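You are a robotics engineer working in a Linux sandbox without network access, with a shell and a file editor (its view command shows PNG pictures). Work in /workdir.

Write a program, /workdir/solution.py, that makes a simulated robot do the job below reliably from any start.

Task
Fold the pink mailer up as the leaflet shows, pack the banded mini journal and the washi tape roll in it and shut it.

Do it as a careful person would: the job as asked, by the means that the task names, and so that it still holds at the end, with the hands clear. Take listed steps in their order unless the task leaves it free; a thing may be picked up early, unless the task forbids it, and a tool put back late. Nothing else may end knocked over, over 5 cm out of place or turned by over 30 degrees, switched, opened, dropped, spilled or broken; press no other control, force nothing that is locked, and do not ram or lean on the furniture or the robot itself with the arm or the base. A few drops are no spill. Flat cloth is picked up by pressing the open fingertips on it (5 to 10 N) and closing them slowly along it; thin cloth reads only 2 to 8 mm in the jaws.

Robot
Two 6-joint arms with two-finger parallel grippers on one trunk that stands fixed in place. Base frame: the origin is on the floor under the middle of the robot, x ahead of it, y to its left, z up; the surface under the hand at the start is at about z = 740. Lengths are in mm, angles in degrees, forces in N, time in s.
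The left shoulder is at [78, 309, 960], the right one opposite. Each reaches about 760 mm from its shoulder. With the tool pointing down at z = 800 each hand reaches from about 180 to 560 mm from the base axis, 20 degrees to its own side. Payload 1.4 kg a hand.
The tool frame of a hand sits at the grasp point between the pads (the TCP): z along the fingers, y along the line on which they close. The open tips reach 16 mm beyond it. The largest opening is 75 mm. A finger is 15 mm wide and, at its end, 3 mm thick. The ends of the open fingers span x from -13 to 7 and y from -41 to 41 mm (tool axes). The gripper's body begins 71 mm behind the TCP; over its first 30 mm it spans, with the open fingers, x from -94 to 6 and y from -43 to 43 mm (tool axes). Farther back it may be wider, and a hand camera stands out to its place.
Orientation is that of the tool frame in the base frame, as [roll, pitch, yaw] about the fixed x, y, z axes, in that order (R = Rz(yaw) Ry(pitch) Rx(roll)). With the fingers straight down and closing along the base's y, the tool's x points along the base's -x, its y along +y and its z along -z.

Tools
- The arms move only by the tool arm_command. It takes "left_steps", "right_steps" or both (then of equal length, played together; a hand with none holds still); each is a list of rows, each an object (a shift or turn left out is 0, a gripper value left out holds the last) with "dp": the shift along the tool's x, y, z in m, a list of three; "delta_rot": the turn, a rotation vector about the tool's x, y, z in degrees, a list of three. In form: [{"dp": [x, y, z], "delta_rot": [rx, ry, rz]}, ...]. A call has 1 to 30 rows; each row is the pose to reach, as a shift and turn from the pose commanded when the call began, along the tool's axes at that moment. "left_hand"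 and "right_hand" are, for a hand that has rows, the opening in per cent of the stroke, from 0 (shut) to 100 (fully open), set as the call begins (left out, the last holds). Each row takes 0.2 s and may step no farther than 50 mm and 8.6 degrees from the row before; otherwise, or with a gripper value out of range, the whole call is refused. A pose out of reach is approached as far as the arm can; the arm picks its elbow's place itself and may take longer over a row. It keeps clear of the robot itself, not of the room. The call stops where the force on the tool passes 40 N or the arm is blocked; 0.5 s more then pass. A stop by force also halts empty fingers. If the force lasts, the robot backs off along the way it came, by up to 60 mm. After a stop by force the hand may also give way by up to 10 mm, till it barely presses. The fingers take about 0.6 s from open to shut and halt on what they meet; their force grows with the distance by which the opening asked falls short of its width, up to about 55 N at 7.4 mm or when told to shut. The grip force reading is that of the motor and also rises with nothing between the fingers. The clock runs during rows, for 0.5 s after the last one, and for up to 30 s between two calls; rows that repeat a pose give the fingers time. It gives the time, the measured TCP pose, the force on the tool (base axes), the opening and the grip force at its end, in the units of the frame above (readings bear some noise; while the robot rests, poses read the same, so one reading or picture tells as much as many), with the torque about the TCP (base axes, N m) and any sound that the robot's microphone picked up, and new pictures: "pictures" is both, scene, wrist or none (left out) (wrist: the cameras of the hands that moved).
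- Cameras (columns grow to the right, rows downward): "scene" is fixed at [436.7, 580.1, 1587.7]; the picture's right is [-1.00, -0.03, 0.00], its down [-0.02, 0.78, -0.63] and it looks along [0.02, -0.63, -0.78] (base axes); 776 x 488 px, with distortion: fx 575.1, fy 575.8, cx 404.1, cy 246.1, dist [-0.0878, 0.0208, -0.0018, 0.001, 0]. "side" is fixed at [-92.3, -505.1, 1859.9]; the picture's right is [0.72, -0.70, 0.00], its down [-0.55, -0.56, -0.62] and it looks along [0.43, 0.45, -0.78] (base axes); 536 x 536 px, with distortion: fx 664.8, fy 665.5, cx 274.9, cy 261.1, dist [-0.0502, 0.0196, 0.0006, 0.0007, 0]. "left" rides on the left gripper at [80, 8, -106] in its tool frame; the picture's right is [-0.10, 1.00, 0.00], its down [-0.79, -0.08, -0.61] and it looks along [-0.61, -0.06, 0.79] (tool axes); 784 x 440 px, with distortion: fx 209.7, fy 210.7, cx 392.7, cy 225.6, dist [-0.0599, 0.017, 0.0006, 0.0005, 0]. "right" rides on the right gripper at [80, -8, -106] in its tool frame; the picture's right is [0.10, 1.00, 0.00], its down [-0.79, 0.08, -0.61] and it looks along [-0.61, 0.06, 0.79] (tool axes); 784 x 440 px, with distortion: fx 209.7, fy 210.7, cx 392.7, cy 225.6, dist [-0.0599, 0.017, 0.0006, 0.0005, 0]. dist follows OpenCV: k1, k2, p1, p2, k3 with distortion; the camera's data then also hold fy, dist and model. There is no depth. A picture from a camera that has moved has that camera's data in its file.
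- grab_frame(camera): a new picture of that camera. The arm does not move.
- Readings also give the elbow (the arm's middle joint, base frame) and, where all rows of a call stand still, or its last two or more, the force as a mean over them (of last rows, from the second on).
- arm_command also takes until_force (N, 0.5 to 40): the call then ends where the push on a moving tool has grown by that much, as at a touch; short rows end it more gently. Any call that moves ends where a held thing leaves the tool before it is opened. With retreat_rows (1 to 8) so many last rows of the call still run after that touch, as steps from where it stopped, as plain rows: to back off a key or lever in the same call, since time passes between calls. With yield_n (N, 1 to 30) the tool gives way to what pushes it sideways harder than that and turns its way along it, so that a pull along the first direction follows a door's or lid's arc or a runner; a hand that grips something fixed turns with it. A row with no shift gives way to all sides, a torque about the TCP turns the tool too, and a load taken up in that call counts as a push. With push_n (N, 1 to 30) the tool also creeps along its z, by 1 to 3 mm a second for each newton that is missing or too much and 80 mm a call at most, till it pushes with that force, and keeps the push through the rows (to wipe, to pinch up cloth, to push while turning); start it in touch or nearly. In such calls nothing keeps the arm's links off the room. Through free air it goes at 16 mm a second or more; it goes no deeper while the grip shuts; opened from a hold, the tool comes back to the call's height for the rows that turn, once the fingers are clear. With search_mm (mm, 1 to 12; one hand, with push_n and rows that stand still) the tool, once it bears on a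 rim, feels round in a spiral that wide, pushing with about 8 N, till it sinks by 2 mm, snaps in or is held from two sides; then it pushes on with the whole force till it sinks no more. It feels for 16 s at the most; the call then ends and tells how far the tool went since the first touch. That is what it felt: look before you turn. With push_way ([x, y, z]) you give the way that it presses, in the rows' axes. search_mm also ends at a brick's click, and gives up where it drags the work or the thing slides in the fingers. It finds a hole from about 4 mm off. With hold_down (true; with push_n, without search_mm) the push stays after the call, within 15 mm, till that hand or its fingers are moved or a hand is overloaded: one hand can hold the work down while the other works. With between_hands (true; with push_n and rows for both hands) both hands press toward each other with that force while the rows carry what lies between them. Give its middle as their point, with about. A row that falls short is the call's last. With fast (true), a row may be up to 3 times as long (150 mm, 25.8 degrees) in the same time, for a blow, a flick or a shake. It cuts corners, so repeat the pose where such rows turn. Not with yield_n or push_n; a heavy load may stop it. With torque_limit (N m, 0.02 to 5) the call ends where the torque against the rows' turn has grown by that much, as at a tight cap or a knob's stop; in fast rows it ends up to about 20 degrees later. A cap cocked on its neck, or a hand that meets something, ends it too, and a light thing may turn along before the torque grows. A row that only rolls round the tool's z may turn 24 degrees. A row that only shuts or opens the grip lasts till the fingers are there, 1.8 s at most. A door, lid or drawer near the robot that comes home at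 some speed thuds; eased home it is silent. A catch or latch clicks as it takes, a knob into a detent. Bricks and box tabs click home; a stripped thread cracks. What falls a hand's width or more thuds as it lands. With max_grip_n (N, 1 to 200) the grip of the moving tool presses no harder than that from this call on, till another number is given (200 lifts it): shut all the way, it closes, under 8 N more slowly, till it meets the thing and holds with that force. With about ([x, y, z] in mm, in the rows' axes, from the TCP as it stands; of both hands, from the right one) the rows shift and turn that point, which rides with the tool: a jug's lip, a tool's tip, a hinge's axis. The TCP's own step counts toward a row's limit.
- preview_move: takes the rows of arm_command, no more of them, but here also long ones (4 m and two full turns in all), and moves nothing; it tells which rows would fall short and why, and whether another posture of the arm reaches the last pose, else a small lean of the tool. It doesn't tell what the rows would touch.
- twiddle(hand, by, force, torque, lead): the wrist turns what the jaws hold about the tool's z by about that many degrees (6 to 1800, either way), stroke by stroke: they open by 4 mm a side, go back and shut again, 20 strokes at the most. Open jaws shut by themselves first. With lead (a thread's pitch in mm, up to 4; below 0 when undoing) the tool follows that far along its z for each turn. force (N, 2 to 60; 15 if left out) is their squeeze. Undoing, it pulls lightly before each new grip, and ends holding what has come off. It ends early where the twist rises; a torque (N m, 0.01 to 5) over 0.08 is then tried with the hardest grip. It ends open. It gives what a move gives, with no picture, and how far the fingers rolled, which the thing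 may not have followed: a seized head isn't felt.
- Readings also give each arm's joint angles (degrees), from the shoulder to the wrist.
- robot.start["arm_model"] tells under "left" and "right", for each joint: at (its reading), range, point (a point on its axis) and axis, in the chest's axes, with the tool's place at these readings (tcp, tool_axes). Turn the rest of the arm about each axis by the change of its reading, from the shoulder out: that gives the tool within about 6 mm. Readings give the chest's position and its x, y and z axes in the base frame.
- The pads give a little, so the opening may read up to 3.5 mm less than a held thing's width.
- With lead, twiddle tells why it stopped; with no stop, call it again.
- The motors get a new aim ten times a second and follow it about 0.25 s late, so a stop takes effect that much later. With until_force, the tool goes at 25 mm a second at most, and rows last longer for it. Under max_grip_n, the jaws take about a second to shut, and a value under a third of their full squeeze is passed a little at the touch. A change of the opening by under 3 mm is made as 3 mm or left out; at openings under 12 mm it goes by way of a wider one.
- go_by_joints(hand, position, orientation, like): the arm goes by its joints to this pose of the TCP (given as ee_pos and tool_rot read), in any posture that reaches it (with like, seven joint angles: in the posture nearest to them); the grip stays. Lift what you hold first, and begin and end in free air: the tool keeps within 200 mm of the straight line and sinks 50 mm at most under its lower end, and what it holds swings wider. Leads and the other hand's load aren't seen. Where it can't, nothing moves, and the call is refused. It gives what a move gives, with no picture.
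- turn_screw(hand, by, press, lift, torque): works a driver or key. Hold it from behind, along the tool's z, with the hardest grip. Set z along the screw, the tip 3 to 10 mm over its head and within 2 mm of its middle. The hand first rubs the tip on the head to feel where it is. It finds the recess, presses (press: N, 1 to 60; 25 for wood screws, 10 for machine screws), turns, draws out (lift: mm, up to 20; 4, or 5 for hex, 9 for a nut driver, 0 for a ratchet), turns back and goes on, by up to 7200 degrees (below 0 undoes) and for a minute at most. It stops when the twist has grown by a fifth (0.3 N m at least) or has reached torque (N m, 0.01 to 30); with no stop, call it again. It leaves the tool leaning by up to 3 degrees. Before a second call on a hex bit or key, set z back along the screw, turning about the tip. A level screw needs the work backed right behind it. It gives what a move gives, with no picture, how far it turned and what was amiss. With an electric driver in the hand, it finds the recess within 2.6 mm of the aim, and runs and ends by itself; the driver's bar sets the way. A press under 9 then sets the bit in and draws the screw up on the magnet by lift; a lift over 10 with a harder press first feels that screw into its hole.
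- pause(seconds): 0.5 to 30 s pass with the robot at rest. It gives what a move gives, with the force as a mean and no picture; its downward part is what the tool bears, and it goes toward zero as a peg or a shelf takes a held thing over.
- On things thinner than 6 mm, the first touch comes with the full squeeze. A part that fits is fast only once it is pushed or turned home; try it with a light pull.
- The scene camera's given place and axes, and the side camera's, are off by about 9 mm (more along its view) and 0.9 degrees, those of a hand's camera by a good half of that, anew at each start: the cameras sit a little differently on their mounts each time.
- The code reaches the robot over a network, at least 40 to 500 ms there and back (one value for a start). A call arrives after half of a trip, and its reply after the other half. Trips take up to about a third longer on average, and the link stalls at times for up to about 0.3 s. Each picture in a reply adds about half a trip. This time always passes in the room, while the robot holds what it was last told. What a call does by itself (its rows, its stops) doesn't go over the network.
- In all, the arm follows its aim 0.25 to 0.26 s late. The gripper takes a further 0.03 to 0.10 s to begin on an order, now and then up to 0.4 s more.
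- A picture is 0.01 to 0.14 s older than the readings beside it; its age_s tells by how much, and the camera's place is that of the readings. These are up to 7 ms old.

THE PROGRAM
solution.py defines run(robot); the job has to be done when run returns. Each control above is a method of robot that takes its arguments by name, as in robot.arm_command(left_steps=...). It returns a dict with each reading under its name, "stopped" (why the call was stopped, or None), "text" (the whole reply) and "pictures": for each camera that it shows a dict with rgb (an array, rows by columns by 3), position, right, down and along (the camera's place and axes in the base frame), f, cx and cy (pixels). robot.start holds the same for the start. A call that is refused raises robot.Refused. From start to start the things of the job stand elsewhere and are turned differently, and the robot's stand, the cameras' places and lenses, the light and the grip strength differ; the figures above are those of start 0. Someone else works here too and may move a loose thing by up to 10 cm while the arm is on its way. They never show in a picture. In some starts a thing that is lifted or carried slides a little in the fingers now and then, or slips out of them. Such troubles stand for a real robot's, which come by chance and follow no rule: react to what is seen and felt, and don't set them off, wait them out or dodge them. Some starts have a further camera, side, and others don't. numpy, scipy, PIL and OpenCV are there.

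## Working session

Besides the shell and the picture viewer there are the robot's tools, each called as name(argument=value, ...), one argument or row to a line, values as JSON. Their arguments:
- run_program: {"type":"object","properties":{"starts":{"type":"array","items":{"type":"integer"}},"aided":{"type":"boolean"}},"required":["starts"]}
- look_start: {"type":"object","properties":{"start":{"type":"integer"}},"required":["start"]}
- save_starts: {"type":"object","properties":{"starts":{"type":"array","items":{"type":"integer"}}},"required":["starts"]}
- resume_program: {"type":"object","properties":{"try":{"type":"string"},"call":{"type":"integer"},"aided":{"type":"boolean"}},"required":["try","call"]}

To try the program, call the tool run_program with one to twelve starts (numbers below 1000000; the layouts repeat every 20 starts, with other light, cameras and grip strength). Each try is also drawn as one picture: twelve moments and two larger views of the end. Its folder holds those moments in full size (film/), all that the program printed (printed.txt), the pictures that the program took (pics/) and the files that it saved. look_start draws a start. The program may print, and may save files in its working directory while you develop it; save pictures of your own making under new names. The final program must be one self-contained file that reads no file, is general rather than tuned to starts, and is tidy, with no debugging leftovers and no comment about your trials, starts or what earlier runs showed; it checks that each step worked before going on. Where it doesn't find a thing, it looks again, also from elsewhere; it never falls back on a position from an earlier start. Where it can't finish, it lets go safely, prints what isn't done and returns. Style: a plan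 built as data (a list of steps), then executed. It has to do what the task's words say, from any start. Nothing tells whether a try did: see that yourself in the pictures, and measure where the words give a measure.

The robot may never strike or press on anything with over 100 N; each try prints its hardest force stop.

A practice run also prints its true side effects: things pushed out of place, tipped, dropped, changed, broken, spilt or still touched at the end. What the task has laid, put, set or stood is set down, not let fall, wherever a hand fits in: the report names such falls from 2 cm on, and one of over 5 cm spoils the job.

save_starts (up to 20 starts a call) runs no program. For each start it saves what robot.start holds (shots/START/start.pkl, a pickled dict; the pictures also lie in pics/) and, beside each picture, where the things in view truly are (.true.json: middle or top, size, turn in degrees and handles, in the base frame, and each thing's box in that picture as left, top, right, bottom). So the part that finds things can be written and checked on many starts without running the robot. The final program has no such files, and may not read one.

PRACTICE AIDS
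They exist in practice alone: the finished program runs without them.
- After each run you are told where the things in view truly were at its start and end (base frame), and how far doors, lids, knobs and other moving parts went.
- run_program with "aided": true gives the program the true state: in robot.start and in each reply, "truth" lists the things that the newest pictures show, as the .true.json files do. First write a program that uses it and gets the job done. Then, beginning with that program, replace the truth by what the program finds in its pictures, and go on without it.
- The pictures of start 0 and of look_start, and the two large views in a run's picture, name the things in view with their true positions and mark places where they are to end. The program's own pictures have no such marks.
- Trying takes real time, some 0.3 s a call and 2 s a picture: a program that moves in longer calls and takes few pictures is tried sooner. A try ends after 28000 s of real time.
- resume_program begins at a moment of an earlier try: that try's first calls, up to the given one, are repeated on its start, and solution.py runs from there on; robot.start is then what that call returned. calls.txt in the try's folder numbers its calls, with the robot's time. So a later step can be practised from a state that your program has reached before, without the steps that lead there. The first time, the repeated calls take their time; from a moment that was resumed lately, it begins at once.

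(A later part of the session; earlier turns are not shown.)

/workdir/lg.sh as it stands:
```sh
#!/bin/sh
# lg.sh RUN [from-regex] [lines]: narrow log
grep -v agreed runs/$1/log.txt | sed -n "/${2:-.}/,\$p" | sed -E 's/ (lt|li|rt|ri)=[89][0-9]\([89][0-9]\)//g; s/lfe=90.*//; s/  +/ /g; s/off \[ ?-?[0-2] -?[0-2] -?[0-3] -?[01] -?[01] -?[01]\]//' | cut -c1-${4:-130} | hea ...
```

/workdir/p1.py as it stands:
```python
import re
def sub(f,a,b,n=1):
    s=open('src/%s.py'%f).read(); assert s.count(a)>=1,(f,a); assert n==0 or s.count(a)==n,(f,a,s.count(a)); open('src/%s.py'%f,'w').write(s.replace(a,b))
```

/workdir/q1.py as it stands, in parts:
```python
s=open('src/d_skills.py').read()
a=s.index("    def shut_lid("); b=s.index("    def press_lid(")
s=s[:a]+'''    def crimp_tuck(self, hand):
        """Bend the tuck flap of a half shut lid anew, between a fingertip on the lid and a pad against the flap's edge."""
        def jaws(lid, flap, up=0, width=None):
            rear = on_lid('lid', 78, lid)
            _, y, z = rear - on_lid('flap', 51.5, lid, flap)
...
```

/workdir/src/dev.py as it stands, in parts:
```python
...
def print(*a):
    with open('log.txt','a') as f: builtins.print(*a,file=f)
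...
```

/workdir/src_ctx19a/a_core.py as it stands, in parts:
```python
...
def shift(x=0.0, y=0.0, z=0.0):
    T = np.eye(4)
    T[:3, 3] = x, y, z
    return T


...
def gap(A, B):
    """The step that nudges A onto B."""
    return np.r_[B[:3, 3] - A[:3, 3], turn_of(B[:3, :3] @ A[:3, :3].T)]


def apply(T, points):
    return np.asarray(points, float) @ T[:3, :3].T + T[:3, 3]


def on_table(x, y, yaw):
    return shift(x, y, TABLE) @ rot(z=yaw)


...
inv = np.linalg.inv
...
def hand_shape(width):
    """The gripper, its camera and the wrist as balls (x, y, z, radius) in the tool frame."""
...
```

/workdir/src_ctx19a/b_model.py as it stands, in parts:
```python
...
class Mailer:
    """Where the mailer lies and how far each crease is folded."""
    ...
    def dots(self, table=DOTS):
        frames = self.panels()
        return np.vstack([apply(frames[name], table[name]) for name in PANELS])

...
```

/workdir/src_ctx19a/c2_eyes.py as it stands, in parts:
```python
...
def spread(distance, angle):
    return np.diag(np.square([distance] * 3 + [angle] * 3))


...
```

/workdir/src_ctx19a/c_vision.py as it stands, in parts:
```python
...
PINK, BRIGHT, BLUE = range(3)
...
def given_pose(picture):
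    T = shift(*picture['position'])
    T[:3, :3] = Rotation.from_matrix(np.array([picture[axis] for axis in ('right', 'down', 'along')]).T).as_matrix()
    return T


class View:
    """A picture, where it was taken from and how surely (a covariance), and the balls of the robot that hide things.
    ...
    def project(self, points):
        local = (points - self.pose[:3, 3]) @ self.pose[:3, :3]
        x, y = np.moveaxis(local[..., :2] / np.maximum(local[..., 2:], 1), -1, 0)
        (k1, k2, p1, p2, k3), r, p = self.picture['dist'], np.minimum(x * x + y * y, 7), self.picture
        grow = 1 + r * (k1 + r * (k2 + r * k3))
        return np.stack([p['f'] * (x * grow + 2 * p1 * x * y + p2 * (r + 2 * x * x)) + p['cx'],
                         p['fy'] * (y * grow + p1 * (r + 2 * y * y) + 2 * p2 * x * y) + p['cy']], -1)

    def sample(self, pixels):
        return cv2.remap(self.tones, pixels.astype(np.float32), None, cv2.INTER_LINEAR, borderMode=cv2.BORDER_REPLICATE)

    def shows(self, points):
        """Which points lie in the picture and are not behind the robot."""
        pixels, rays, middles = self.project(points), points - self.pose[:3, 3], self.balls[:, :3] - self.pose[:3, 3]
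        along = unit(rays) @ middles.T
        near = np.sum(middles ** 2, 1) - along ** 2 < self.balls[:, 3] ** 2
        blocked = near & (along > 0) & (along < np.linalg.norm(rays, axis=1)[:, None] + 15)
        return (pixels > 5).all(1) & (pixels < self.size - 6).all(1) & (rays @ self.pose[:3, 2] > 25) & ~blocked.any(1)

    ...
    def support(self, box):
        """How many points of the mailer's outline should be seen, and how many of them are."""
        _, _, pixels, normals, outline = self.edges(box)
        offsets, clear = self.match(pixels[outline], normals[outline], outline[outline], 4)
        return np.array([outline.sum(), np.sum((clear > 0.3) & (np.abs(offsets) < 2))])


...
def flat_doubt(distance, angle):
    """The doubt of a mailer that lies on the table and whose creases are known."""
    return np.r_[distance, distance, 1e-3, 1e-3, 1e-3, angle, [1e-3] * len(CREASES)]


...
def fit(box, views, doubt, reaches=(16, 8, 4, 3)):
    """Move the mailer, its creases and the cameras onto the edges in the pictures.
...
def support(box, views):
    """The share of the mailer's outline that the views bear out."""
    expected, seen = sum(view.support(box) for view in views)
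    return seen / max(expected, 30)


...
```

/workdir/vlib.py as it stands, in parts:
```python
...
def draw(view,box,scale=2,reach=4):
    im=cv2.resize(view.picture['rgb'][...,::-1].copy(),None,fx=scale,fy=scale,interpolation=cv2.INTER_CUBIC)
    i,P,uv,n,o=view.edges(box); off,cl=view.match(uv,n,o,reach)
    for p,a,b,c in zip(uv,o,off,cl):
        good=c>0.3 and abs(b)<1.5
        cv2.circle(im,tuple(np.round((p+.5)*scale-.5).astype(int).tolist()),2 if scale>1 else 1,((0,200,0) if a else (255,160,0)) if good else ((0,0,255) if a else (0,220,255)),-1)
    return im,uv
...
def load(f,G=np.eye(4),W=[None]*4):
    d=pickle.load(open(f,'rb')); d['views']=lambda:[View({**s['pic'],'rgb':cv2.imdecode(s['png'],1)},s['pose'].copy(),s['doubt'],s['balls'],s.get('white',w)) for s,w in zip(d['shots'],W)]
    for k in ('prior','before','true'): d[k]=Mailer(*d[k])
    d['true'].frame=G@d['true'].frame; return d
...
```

View /workdir/v/a.png

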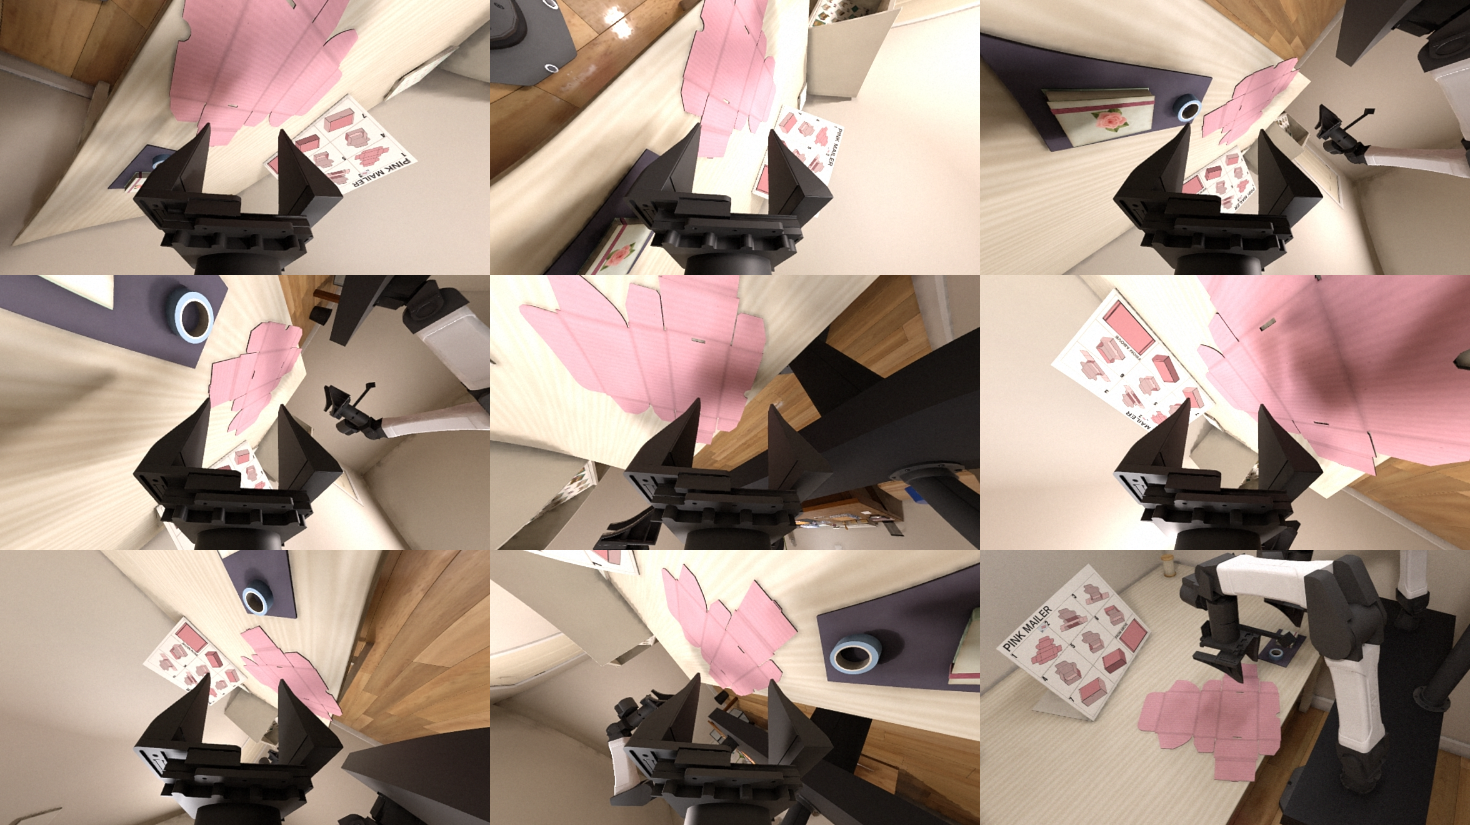

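```bash
cd /workdir && sed -n 300,422p src/c_vision.py; cat x1.py | head -30; cat runs/136_start57/pics/012_right.json | head -c 600
```

```text
def find(box, views):
    """The mailer, folded as it is, wherever it stands on the table."""
    dots = Mailer(np.eye(4), box.angles).dots()[::9]
    dots[:, 2] = np.round(dots[:, 2] / 30) * 30
    return box.placed(*scan(views, pinkness, [(1, dots)], (350, 130), 300, 8, range(-180, 180, 5))[1])


def frames_of(box):
    frames = box.panels()
    return np.array([frames[name] for name in NAMES])


def fit(box, views, doubt, reaches=(16, 8, 4, 3)):
    """Move the mailer, its creases and the cameras onto the edges in the pictures.
    doubt is how far the mailer's six freedoms and its creases may be off. Gives the mailer and the covariance."""
    count = len(doubt)
    prior = inv(block_diag(np.diag(np.square(doubt)), *[view.doubt for view in views]))
    x, given, starts = np.zeros(len(prior)), box, [view.pose for view in views]
    for reach in reaches:
        seen = []
        for view in views:
            index, points, pixels, normals, outline = view.edges(box)
            offsets, clear = view.match(pixels, normals, outline, reach)
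            frames = frames_of(box)[RIM_PANEL[index]]
            local = np.einsum('nji,nj->ni', frames[:, :3, :3], points - frames[:, :3, 3])
            seen.append((RIM_PANEL[index], local, pixels + offsets[:, None] * normals, normals, clear * np.where(outline, 1, 0.35)))
        for scale in np.array([0.6, 0.35, 0.2]) * reach + 0.3:
            frames, A, b = frames_of(box), prior.copy(), -prior @ x
            for k, (view, (panel, local, found, normals, weight)) in enumerate(zip(views, seen)):
                points = np.einsum('nij,nj->ni', frames[panel, :3, :3], local) + frames[panel, :3, 3]
                pixels = view.project(points)
                miss = np.sum((found - pixels) * normals, 1)
                pull = np.sum((view.project(points + 0.1 * np.eye(3)[:, None]) - pixels) * normals, 2).T * 10
                J = np.zeros((len(miss), len(x)))
                J[:, :6] = np.c_[pull, np.radians(np.cross(points - box.frame[:3, 3], pull))]
                levers = np.cross(points[:, None] - frames[1:, :3, 3], pull[:, None])
                J[:, 6:count] = np.radians(np.sum(levers * frames[1:, :3, 0], 2)) * CARRIED[panel]
                J[:, count + 6 * k:][:, :6] = -np.c_[pull, np.radians(np.cross(points - view.pose[:3, 3], pull))]
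                weight = weight / (1 + (miss / scale) ** 2) ** 2 / max(2.0, reach / 2) ** 2
                A += J.T @ (J * weight[:, None])
                b += J.T @ (weight * miss)
            x = x + np.linalg.solve(A, b)
            box = Mailer(nudged(given.frame, x[:6]), {name: given.angles[name] + d for name, d in zip(CREASES, x[6:])})
            for view, start, step in zip(views, starts, x[count:].reshape(-1, 6)):
                view.pose = nudged(start, step)
    return box, inv(A)


def support(box, views):
    """The share of the mailer's outline that the views bear out."""
    expected, seen = sum(view.support(box) for view in views)
    return seen / max(expected, 30)


def coverage(box, views):
    """A function that tells how well variants of the mailer cover the pink in the views, in square mm."""
    sizes = [np.linalg.norm(box.dots() - view.pose[:3, 3], axis=1).min() / view.picture['f'] for view in views]

    def covered(variant):
        corners = variant.corners()
        return sum(view.overlap(corners) * size ** 2 for view, size in zip(views, sizes))
    return covered


def climb(box, views, variants):
    """Go from variant to variant of the mailer for as long as it then covers the pink markedly better."""
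    covered = coverage(box, views)
    for _ in range(20):
        other = max(variants(box), key=covered)
        if covered(other) < covered(box) + MARKED:
            break
        box = other
    return box


MARKED = 500
FLAP_STATES = [(0, 0, 0), (0, 50, 10), (25, 45, 10), (50, 50, 10), (52, 55, 63), (75, 70, 70), (90, 93, 86)]


def refolded(box):
    for name, change in product(CREASES, (-80, -40, -15, 15, 40, 80)):
        if (-75 if 'wing' in name else -20) < box.angles[name] + change < 125:
            yield box.folded({name: box.angles[name] + change})
    for side, angles in product(HANDS, FLAP_STATES):
        yield box.folded(dict(zip((side + ' outer', side + ' top', side + ' inner'), angles)))


def displaced(box):
    for step, size in product(np.diag([1, 1, 0.5]), (-40, -12, 12, 40)):
        yield box.placed(*place_of(box.frame) + size * step)


def locked(box):
    """The creases that rolled side walls keep from moving."""
    sides = [side for side in HANDS if box.angles[side + ' top'] + box.angles[side + ' inner'] > 170 and box.angles[side + ' outer'] > 85]
    return [name for name in CREASES if name.split()[0] in sides and 'wing' not in name]


def follow(box, before, views, grip=None, held=()):
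    """The mailer in the views, where it is expected as box and was last seen as before.
    grip is the pose of a hand that has it aloft, and held are the panels that are in a hand."""
    starts = [view.pose for view in views]

    def fitted(guess, *others):
        for view, start in zip(views, starts):
            view.pose = start
        creases = np.array([min(14, 5 + max(abs(guess.angles[name] - other.angles[name]) for other in others) / 3) for name in CREASES])
        creases[np.isin(CREASES, locked(guess))] = 0.1
        return fit(guess, views, np.r_[(8, 8, 2, 0.7, 0.7, 3) if grip is None else (8, 8, 8, 5, 5, 5), creases])[0]

    def slipped(box):
        for angle in (-15, -5, 5, 15):
            yield Mailer(grip @ rot(y=angle) @ inv(grip) @ box.frame, box.angles)

    def sprung(box):
        return (other for other in refolded(box) if all(np.allclose(other.panel(name), box.panel(name)) for name in held))

    box = climb(box.placed(*place_of(box.frame)), views, displaced) if grip is None else climb(box, views, slipped)
    found = fitted(box, before)
    if grip is None and support(found, views) < 0.5:
        found = max(found, fitted(climb(find(box, views), views, displaced), before), key=coverage(box, views))
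    other = climb(found, views, sprung)
    return found if other is found else fitted(other, before, found)
from vlib import *
ims=[]
for a in sys.argv[1:]:
    run,n,cams=a.split(':'); d=load(*[x for x in looks(run) if n in x[0][-9:]][0]); V=d['views']()
    b=d['true']; b,_=fit(b,V,np.r_[3,3,2,1,1,1,[3]*16],(8,4,3))
    for v in [V[int(c)] for c in cams]:
        k=1 if v.picture['f']>300 else .6
        im,uv=draw(v,b,2); vt=cv2.resize(np.uint8(v.votes*127+128),(im.shape[1],im.shape[0]))[...,None].repeat(3,2); ims+=[cv2.resize(crop(x,uv),None,fx=q,fy=q,interpolation=cv2.INTER_AREA) for x,q in ((im,k*.8),(vt,k*.4))]
sheet(ims,'v/m.png')
{"position": [244.0, 147.9, 928.0], "right": [0.5637, 0.7344, 0.378], "down": [0.2473, -0.5867, 0.7711], "along": [0.7881, -0.3412, -0.5123], "f": 209.7, "cx": 392.7, "cy": 225.6, "fy": 210.7, "dist": [-0.0599, 0.017, 0.0006, 0.0005, 0], "model": "radial", "age_s": 0.1}
```

```bash
cd /workdir && cat vlib.py; cat > z13.py <<'E'
from vlib import *
import json,glob
box=Mailer(on_table(381,169,-66-0))
ims=[]
for f in sorted(glob.glob('runs/136_start57/pics/*_right.json'))[2:10]:
    p=json.load(open(f)); p['rgb']=cv2.imread(f[:-4]+'png')[...,::-1].copy(); T=given_pose(p)
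    tool=T@inv(shift(80,-8,-106)@np.block([[np.array([[0.10,1,0],[-0.79,0.08,-0.61],[-0.61,0.06,0.79]]).T,np.zeros((3,1))],[np.zeros((1,3)),np.ones((1,1))]]))
    b=hand_shape(75); b[:,:3]=apply(tool,b[:,:3]); b=b[np.linalg.norm(b[:,:3]-T[:3,3],axis=1)>b[:,3]+25]
    v=View(p,T,spread(10,3),b+(0,0,0,6)); s0=v.support(box)
    fit(box,[v],flat_doubt(1e-3,1e-3),(20,12,8,4,3)); d=box.dots(); t=v.sample(v.project(d[v.shows(d)])[None])[0]
    print(f[-14:],s0,v.support(box),gap(T,v.pose),v.white*100,np.percentile(t[:,0],(10,50,90))*100)
    ims.append(draw(v,box,1)[0])
cv2.imwrite('v/a.png',np.vstack([np.hstack([cv2.resize(i,(588,330)) for i in ims[k:k+2]]) for k in (0,2,4,6)]))
E
python3 z13.py
```

```text
import pickle,json,glob,time,sys
for _f in ('a_core','b_model','c_vision','c2_eyes'): exec(open('/workdir/src/%s.py'%_f).read())
np.set_printoptions(precision=2, suppress=True, linewidth=200)
def draw(view,box,scale=2,reach=4):
    im=cv2.resize(view.picture['rgb'][...,::-1].copy(),None,fx=scale,fy=scale,interpolation=cv2.INTER_CUBIC)
    i,P,uv,n,o=view.edges(box); off,cl=view.match(uv,n,o,reach)
    for p,a,b,c in zip(uv,o,off,cl):
        good=c>0.3 and abs(b)<1.5
        cv2.circle(im,tuple(np.round((p+.5)*scale-.5).astype(int).tolist()),2 if scale>1 else 1,((0,200,0) if a else (255,160,0)) if good else ((0,0,255) if a else (0,220,255)),-1)
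    return im,uv
def crop(im,uv,scale=2,m=25):
    if not len(uv): return im[:50,:50]
    lo=np.maximum(uv.min(0)-m,0)*scale; hi=(uv.max(0)+m)*scale; return im[int(lo[1]):int(hi[1]),int(lo[0]):int(hi[0])]
def sheet(ims,path,W=1560):
    rows=[[]]
    for im in ims:
        if sum(i.shape[1] for i in rows[-1])+im.shape[1]>W and rows[-1]: rows.append([])
        rows[-1].append(im)
    out=[]
    for r in rows:
        H=max(i.shape[0] for i in r); x=np.hstack([np.pad(i,((0,H-i.shape[0]),(0,4),(0,0))) for i in r])[:,:W]; out.append(np.pad(x,((0,4),(0,W-x.shape[1]),(0,0))))
    cv2.imwrite(path,np.vstack(out))
def load(f,G=np.eye(4),W=[None]*4):
    d=pickle.load(open(f,'rb')); d['views']=lambda:[View({**s['pic'],'rgb':cv2.imdecode(s['png'],1)},s['pose'].copy(),s['doubt'],s['balls'],s.get('white',w)) for s,w in zip(d['shots'],W)]
    for k in ('prior','before','true'): d[k]=Mailer(*d[k])
    d['true'].frame=G@d['true'].frame; return d
def short(n): return ''.join(w[0] for w in n.split()) if ' ' in n else n
def looks(run):
    fs=sorted(glob.glob('/workdir/runs/%s/look_*.pkl'%run)); G=np.eye(4)
    if run.startswith('116') or run.startswith('115'):
        d=load(fs[0]); G=d['prior'].frame@inv(on_table(*place_of(d['true'].frame)))
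    W=np.median([[v.white for v in load(f)['views']()] for f in fs[:3]],0)
    return [(f,G,W) for f in fs]
def err(d,box):
    e={k:np.linalg.norm(d['true'].corners_of(k)-box.corners_of(k),axis=1).max() for k in d['known']+['floor']}; k=max(e,key=e.get); return e[k],k
def adiff(d,box,least=4): return ' '.join('%s=%.0f(%.0f)'%(short(n),d['true'].angles[n],box.angles[n]) for n in d['known'] if abs(d['true'].angles[n]-box.angles[n])>least)
012_right.json [140  10] [146 145] [-7.42  1.01 -0.02  0.23 -2.27  2.82] [  0.93 520.22 -21.2 ] [13.89 18.33 21.94]
015_right.json [165  13] [169  67] [-5.27  0.61 -1.05 -0.53 -4.39  2.09] [  0.13 549.3  -15.31] [ 7.11 13.47 21.51]
019_right.json [214  40] [214 188] [ 3.62  0.36 -5.21 -0.82 -5.62  2.13] [  0.99 541.13 -17.87] [11.48 17.53 20.33]
022_right.json [215  46] [214 153] [ 0.52  2.36 -8.58  0.2  -5.91  2.15] [  0.8  541.74 -17.65] [11.61 16.75 20.64]
026_right.json [183  12] [166 115] [-4.12 12.73 -3.23  2.26 -3.2   3.32] [  0.98 530.74 -19.55] [11.72 17.51 21.8 ]
030_right.json [136  21] [131  44] [-0.76  6.61 -0.75  0.07 -2.34  1.7 ] [  0.09 549.44 -12.03] [ 8.61 17.64 23.85]
033_right.json [171   1] [159 133] [ 1.98  5.55  8.09 -0.3  -3.44  1.83] [  0.9  543.76 -17.69] [ 9.29 16.26 19.52]
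038_right.json [220  38] [201 143] [-4.79 11.42 13.45  0.55 -5.74  1.89] [  0.82 540.87 -17.94] [11.64 17.33 20.68]
```

View /workdir/v/a.png

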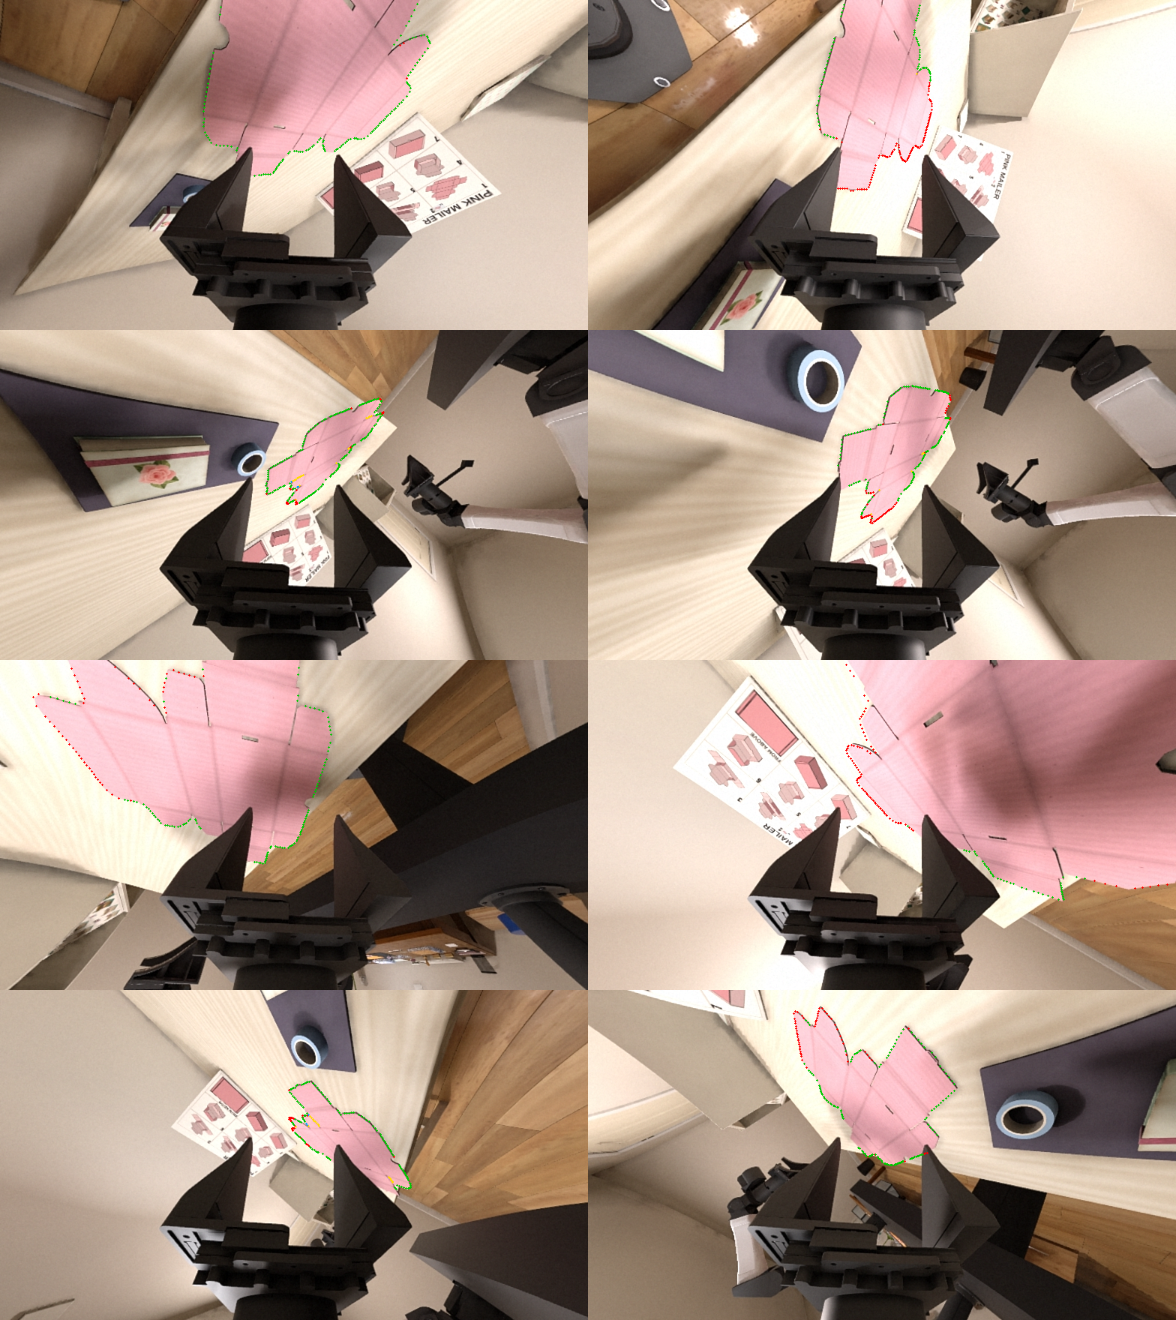

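```bash
cd /workdir && cat > z13.py <<'E'
from vlib import *
import json,glob
for run,place,cam in (('136_start57',(381,169,-66),'right'),('136_start57',(381,169,-66),'left'),('136_start40',(390,70,-108),'right'),('136_start47',(325,184,-60),'left'),('136_start47',(325,184,-60),'right')):
  box=Mailer(on_table(*place)); A=[];B=[]
  for f in sorted(glob.glob('runs/%s/pics/*_%s.json'%(run,cam)))[2:9]:
    p=json.load(open(f)); p['rgb']=cv2.imread(f[:-4]+'png')[...,::-1].copy(); T=given_pose(p); s=1 if cam=='right' else -1
    tool=T@inv(shift(80,-8*s,-106)@np.block([[np.array([[0.10*s,1,0],[-0.79,0.08*s,-0.61],[-0.61,0.06*s,0.79]]).T,np.zeros((3,1))],[np.zeros((1,3)),np.ones((1,1))]]))
    b=hand_shape(75); b[:,:3]=apply(tool,b[:,:3]); b=b[np.linalg.norm(b[:,:3]-T[:3,3],axis=1)>b[:,3]+25]
    v=View(p,T,spread(10,3),b+(0,0,0,6))
    fit(box,[v],flat_doubt(1e-3,1e-3),(20,12,8,4,3)); d=box.dots(); 
    g=np.mgrid[250:600:5,-50:400:5,740:741].reshape(3,-1).T; g=g[cKDTree(d).query(g)[0]>15]
    for pts,L in ((d,A),(g,B)):
        uv=v.project(pts[v.shows(pts)]); 
        if len(uv): t=v.sample(uv[None])[0]; c=cv2.blur(p['rgb'],(3,3))[uv[:,1].astype(int),uv[:,0].astype(int)]; L.append(np.c_[c,t[:,0]*100])
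  print(run,cam)
  for L in (A,B):
    L=np.vstack(L); print('  ',' | '.join('%d: %s'%(g,np.percentile(L[abs(L[:,1]-g)<6,3],(10,50,90)).round().astype(int)) for g in (100,140,160,180,195,210,222,235,248) if (abs(L[:,1]-g)<6).sum()>20))
E
python3 z13.py
```

```text
136_start57 right
   100: [ 9 24 26] | 140: [14 21 23] | 160: [16 20 22] | 180: [15 19 21] | 195: [14 16 17] | 210: [ 8 12 14] | 222: [ 6  9 11] | 235: [1 4 7] | 248: [0 1 3]
   100: [0 2 9] | 140: [0 0 3] | 160: [0 0 6] | 180: [0 0 5] | 195: [0 0 1] | 210: [0 0 1] | 222: [0 0 1] | 235: [-1 -1  0] | 248: [-4 -3 -2]
136_start57 left
   100: [16 22 23] | 140: [17 21 21] | 160: [15 19 20] | 180: [12 18 19] | 195: [ 8 12 14]
   100: [1 2 3] | 140: [0 0 0] | 160: [0 0 0] | 180: [0 0 0] | 195: [0 0 0] | 210: [0 0 0] | 222: [0 0 0] | 235: [-1  0  0]
136_start40 right
   100: [12 24 24] | 140: [16 21 22] | 160: [14 20 21] | 180: [15 19 21] | 195: [17 19 19] | 210: [11 15 16] | 222: [10 12 13] | 235: [ 7  9 10]
   140: [-1  0  3] | 160: [0 0 1] | 180: [0 0 0] | 195: [0 0 0] | 210: [0 0 0] | 222: [0 0 0] | 235: [0 0 0] | 248: [-1  0  0]
136_start47 left
   100: [15 23 24] | 140: [18 21 22] | 160: [15 20 21] | 180: [ 8 12 14]
   140: [-1  0  1] | 160: [-1  0  1] | 180: [-1  0  0] | 195: [-1  0  0] | 210: [-1  0  0]
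136_start47 right
   100: [19 22 23] | 140: [17 20 21] | 160: [12 19 20] | 180: [ 6 12 14]
   100: [-1  0  0] | 140: [0 0 1] | 160: [0 0 2] | 180: [0 0 1] | 195: [0 0 0] | 210: [0 0 0]
```

```bash
cd /workdir && python3 - <<'E'
from p1 import sub
sub('c_vision',"""        self.tones -= self.white
""","""        self.tones -= self.white
        glare = np.interp(cv2.erode(picture['rgb'][..., 1], np.ones((5, 5))), (170, 195, 210, 222, 235), (0, 0.3, 0.8, 1.6, 2.5))
        self.tones[..., PINK] += glare * np.maximum(self.tones[..., PINK] - 0.025, 0)
""")
sub('c_vision',"Its tones are counted from white, those of the bare table.","Its tones are counted from white, those of the bare table, and pink that glare has washed out is restored.")
sub('c2_eyes',"0.75 * expected","0.7 * expected")
E
./lg.sh 136_start57 'sight left 13' 14 130; git diff 2>/dev/null | head -1; cat > z14.py <<'E'
from vlib import *
import json,glob
box=Mailer(on_table(381,169,-66-0))
for f in sorted(glob.glob('runs/136_start57/pics/*_right.json'))[2:10]:
    p=json.load(open(f)); p['rgb']=cv2.imread(f[:-4]+'png')[...,::-1].copy(); T=given_pose(p)
    tool=T@inv(shift(80,-8,-106)@np.block([[np.array([[0.10,1,0],[-0.79,0.08,-0.61],[-0.61,0.06,0.79]]).T,np.zeros((3,1))],[np.zeros((1,3)),np.ones((1,1))]]))
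    b=hand_shape(75); b[:,:3]=apply(tool,b[:,:3]); b=b[np.linalg.norm(b[:,:3]-T[:3,3],axis=1)>b[:,3]+25]
    v=View(p,T,spread(10,3),b+(0,0,0,6)); s0=v.support(box)
    fit(box,[v],flat_doubt(1e-3,1e-3),(20,12,8,4,3))
    print(f[-14:],v.support(box),gap(T,v.pose))
E
python3 z14.py; ls runs/136_start57/pics | tail -22 | tr '\n' ' '
```

```text
 sight left 13 2.0
 sight left 14 2.3
 sight left 15 2.4
 sight left 16 2.2
 spot order board 1.19 [ 386.4 -162. 179.5]
survey: the mailer was moved while it was being measured
MARK 153 TROUBLE survey t=251 [382 167 -67 0 0 0] 
012_right.json [146 146] [-7.31  0.46 -0.23  0.31 -2.27  2.86]
015_right.json [167 154] [-7.97  0.44 -3.53 -0.54 -5.36  1.99]
019_right.json [214 189] [ 3.61  0.42 -5.24 -0.83 -5.62  2.12]
022_right.json [214 188] [ 0.16  2.77 -9.32  0.27 -5.95  2.13]
026_right.json [166 154] [-4.24 12.81 -3.16  2.24 -3.23  3.34]
030_right.json [130 118] [-2.29  5.88  2.53 -0.37 -2.93  1.63]
033_right.json [159 140] [ 2.18  5.51  8.08 -0.28 -3.4   1.85]
038_right.json [201 174] [-4.71 11.5  13.28  0.57 -5.74  1.91]
154_left.json 154_left.png 158_left.json 158_left.png 161_left.json 161_left.png 164_left.json 164_left.png 169_left.json 169_left.png 172_left.json 172_left.png 177_right.json 177_right.png 178_scene.json 178_scene.png 179_side.json 179_side.png 180_scene.json 180_scene.png 181_side.json 181_side.png 
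```

```bash
cd /workdir && python3 - <<'E'
import cv2,numpy as np
d='runs/136_start57/pics/'
I=[cv2.imread(d+f) for f in ('178_scene.png','179_side.png')]
I[1]=cv2.resize(I[1],(488,488)); cv2.imwrite('v/a.png',np.hstack(I))
E
ls runs/136_start57/pics | grep -c png; ls runs/136_start57/pics | grep 'scene.png\|side.png' | tr '\n' ' '; ls runs/136_start57; tail -5 runs/136_start57/calls.txt | cut -c1-200
```

```text
65
000_scene.png 000_side.png 001_scene.png 004_side.png 039_scene.png 042_side.png 074_scene.png 077_side.png 109_scene.png 112_side.png 178_scene.png 179_side.png 180_scene.png 181_side.png calls.txt
film
film.png
log.txt
pics
printed.txt
solution.py
st_153.pkl
st_31.pkl
st_60.pkl
st_89.pkl
149 251.6 s grab_frame
150 252.0 s grab_frame
151 252.4 s grab_frame
152 253.6 s grab_frame
153 253.9 s grab_frame
```

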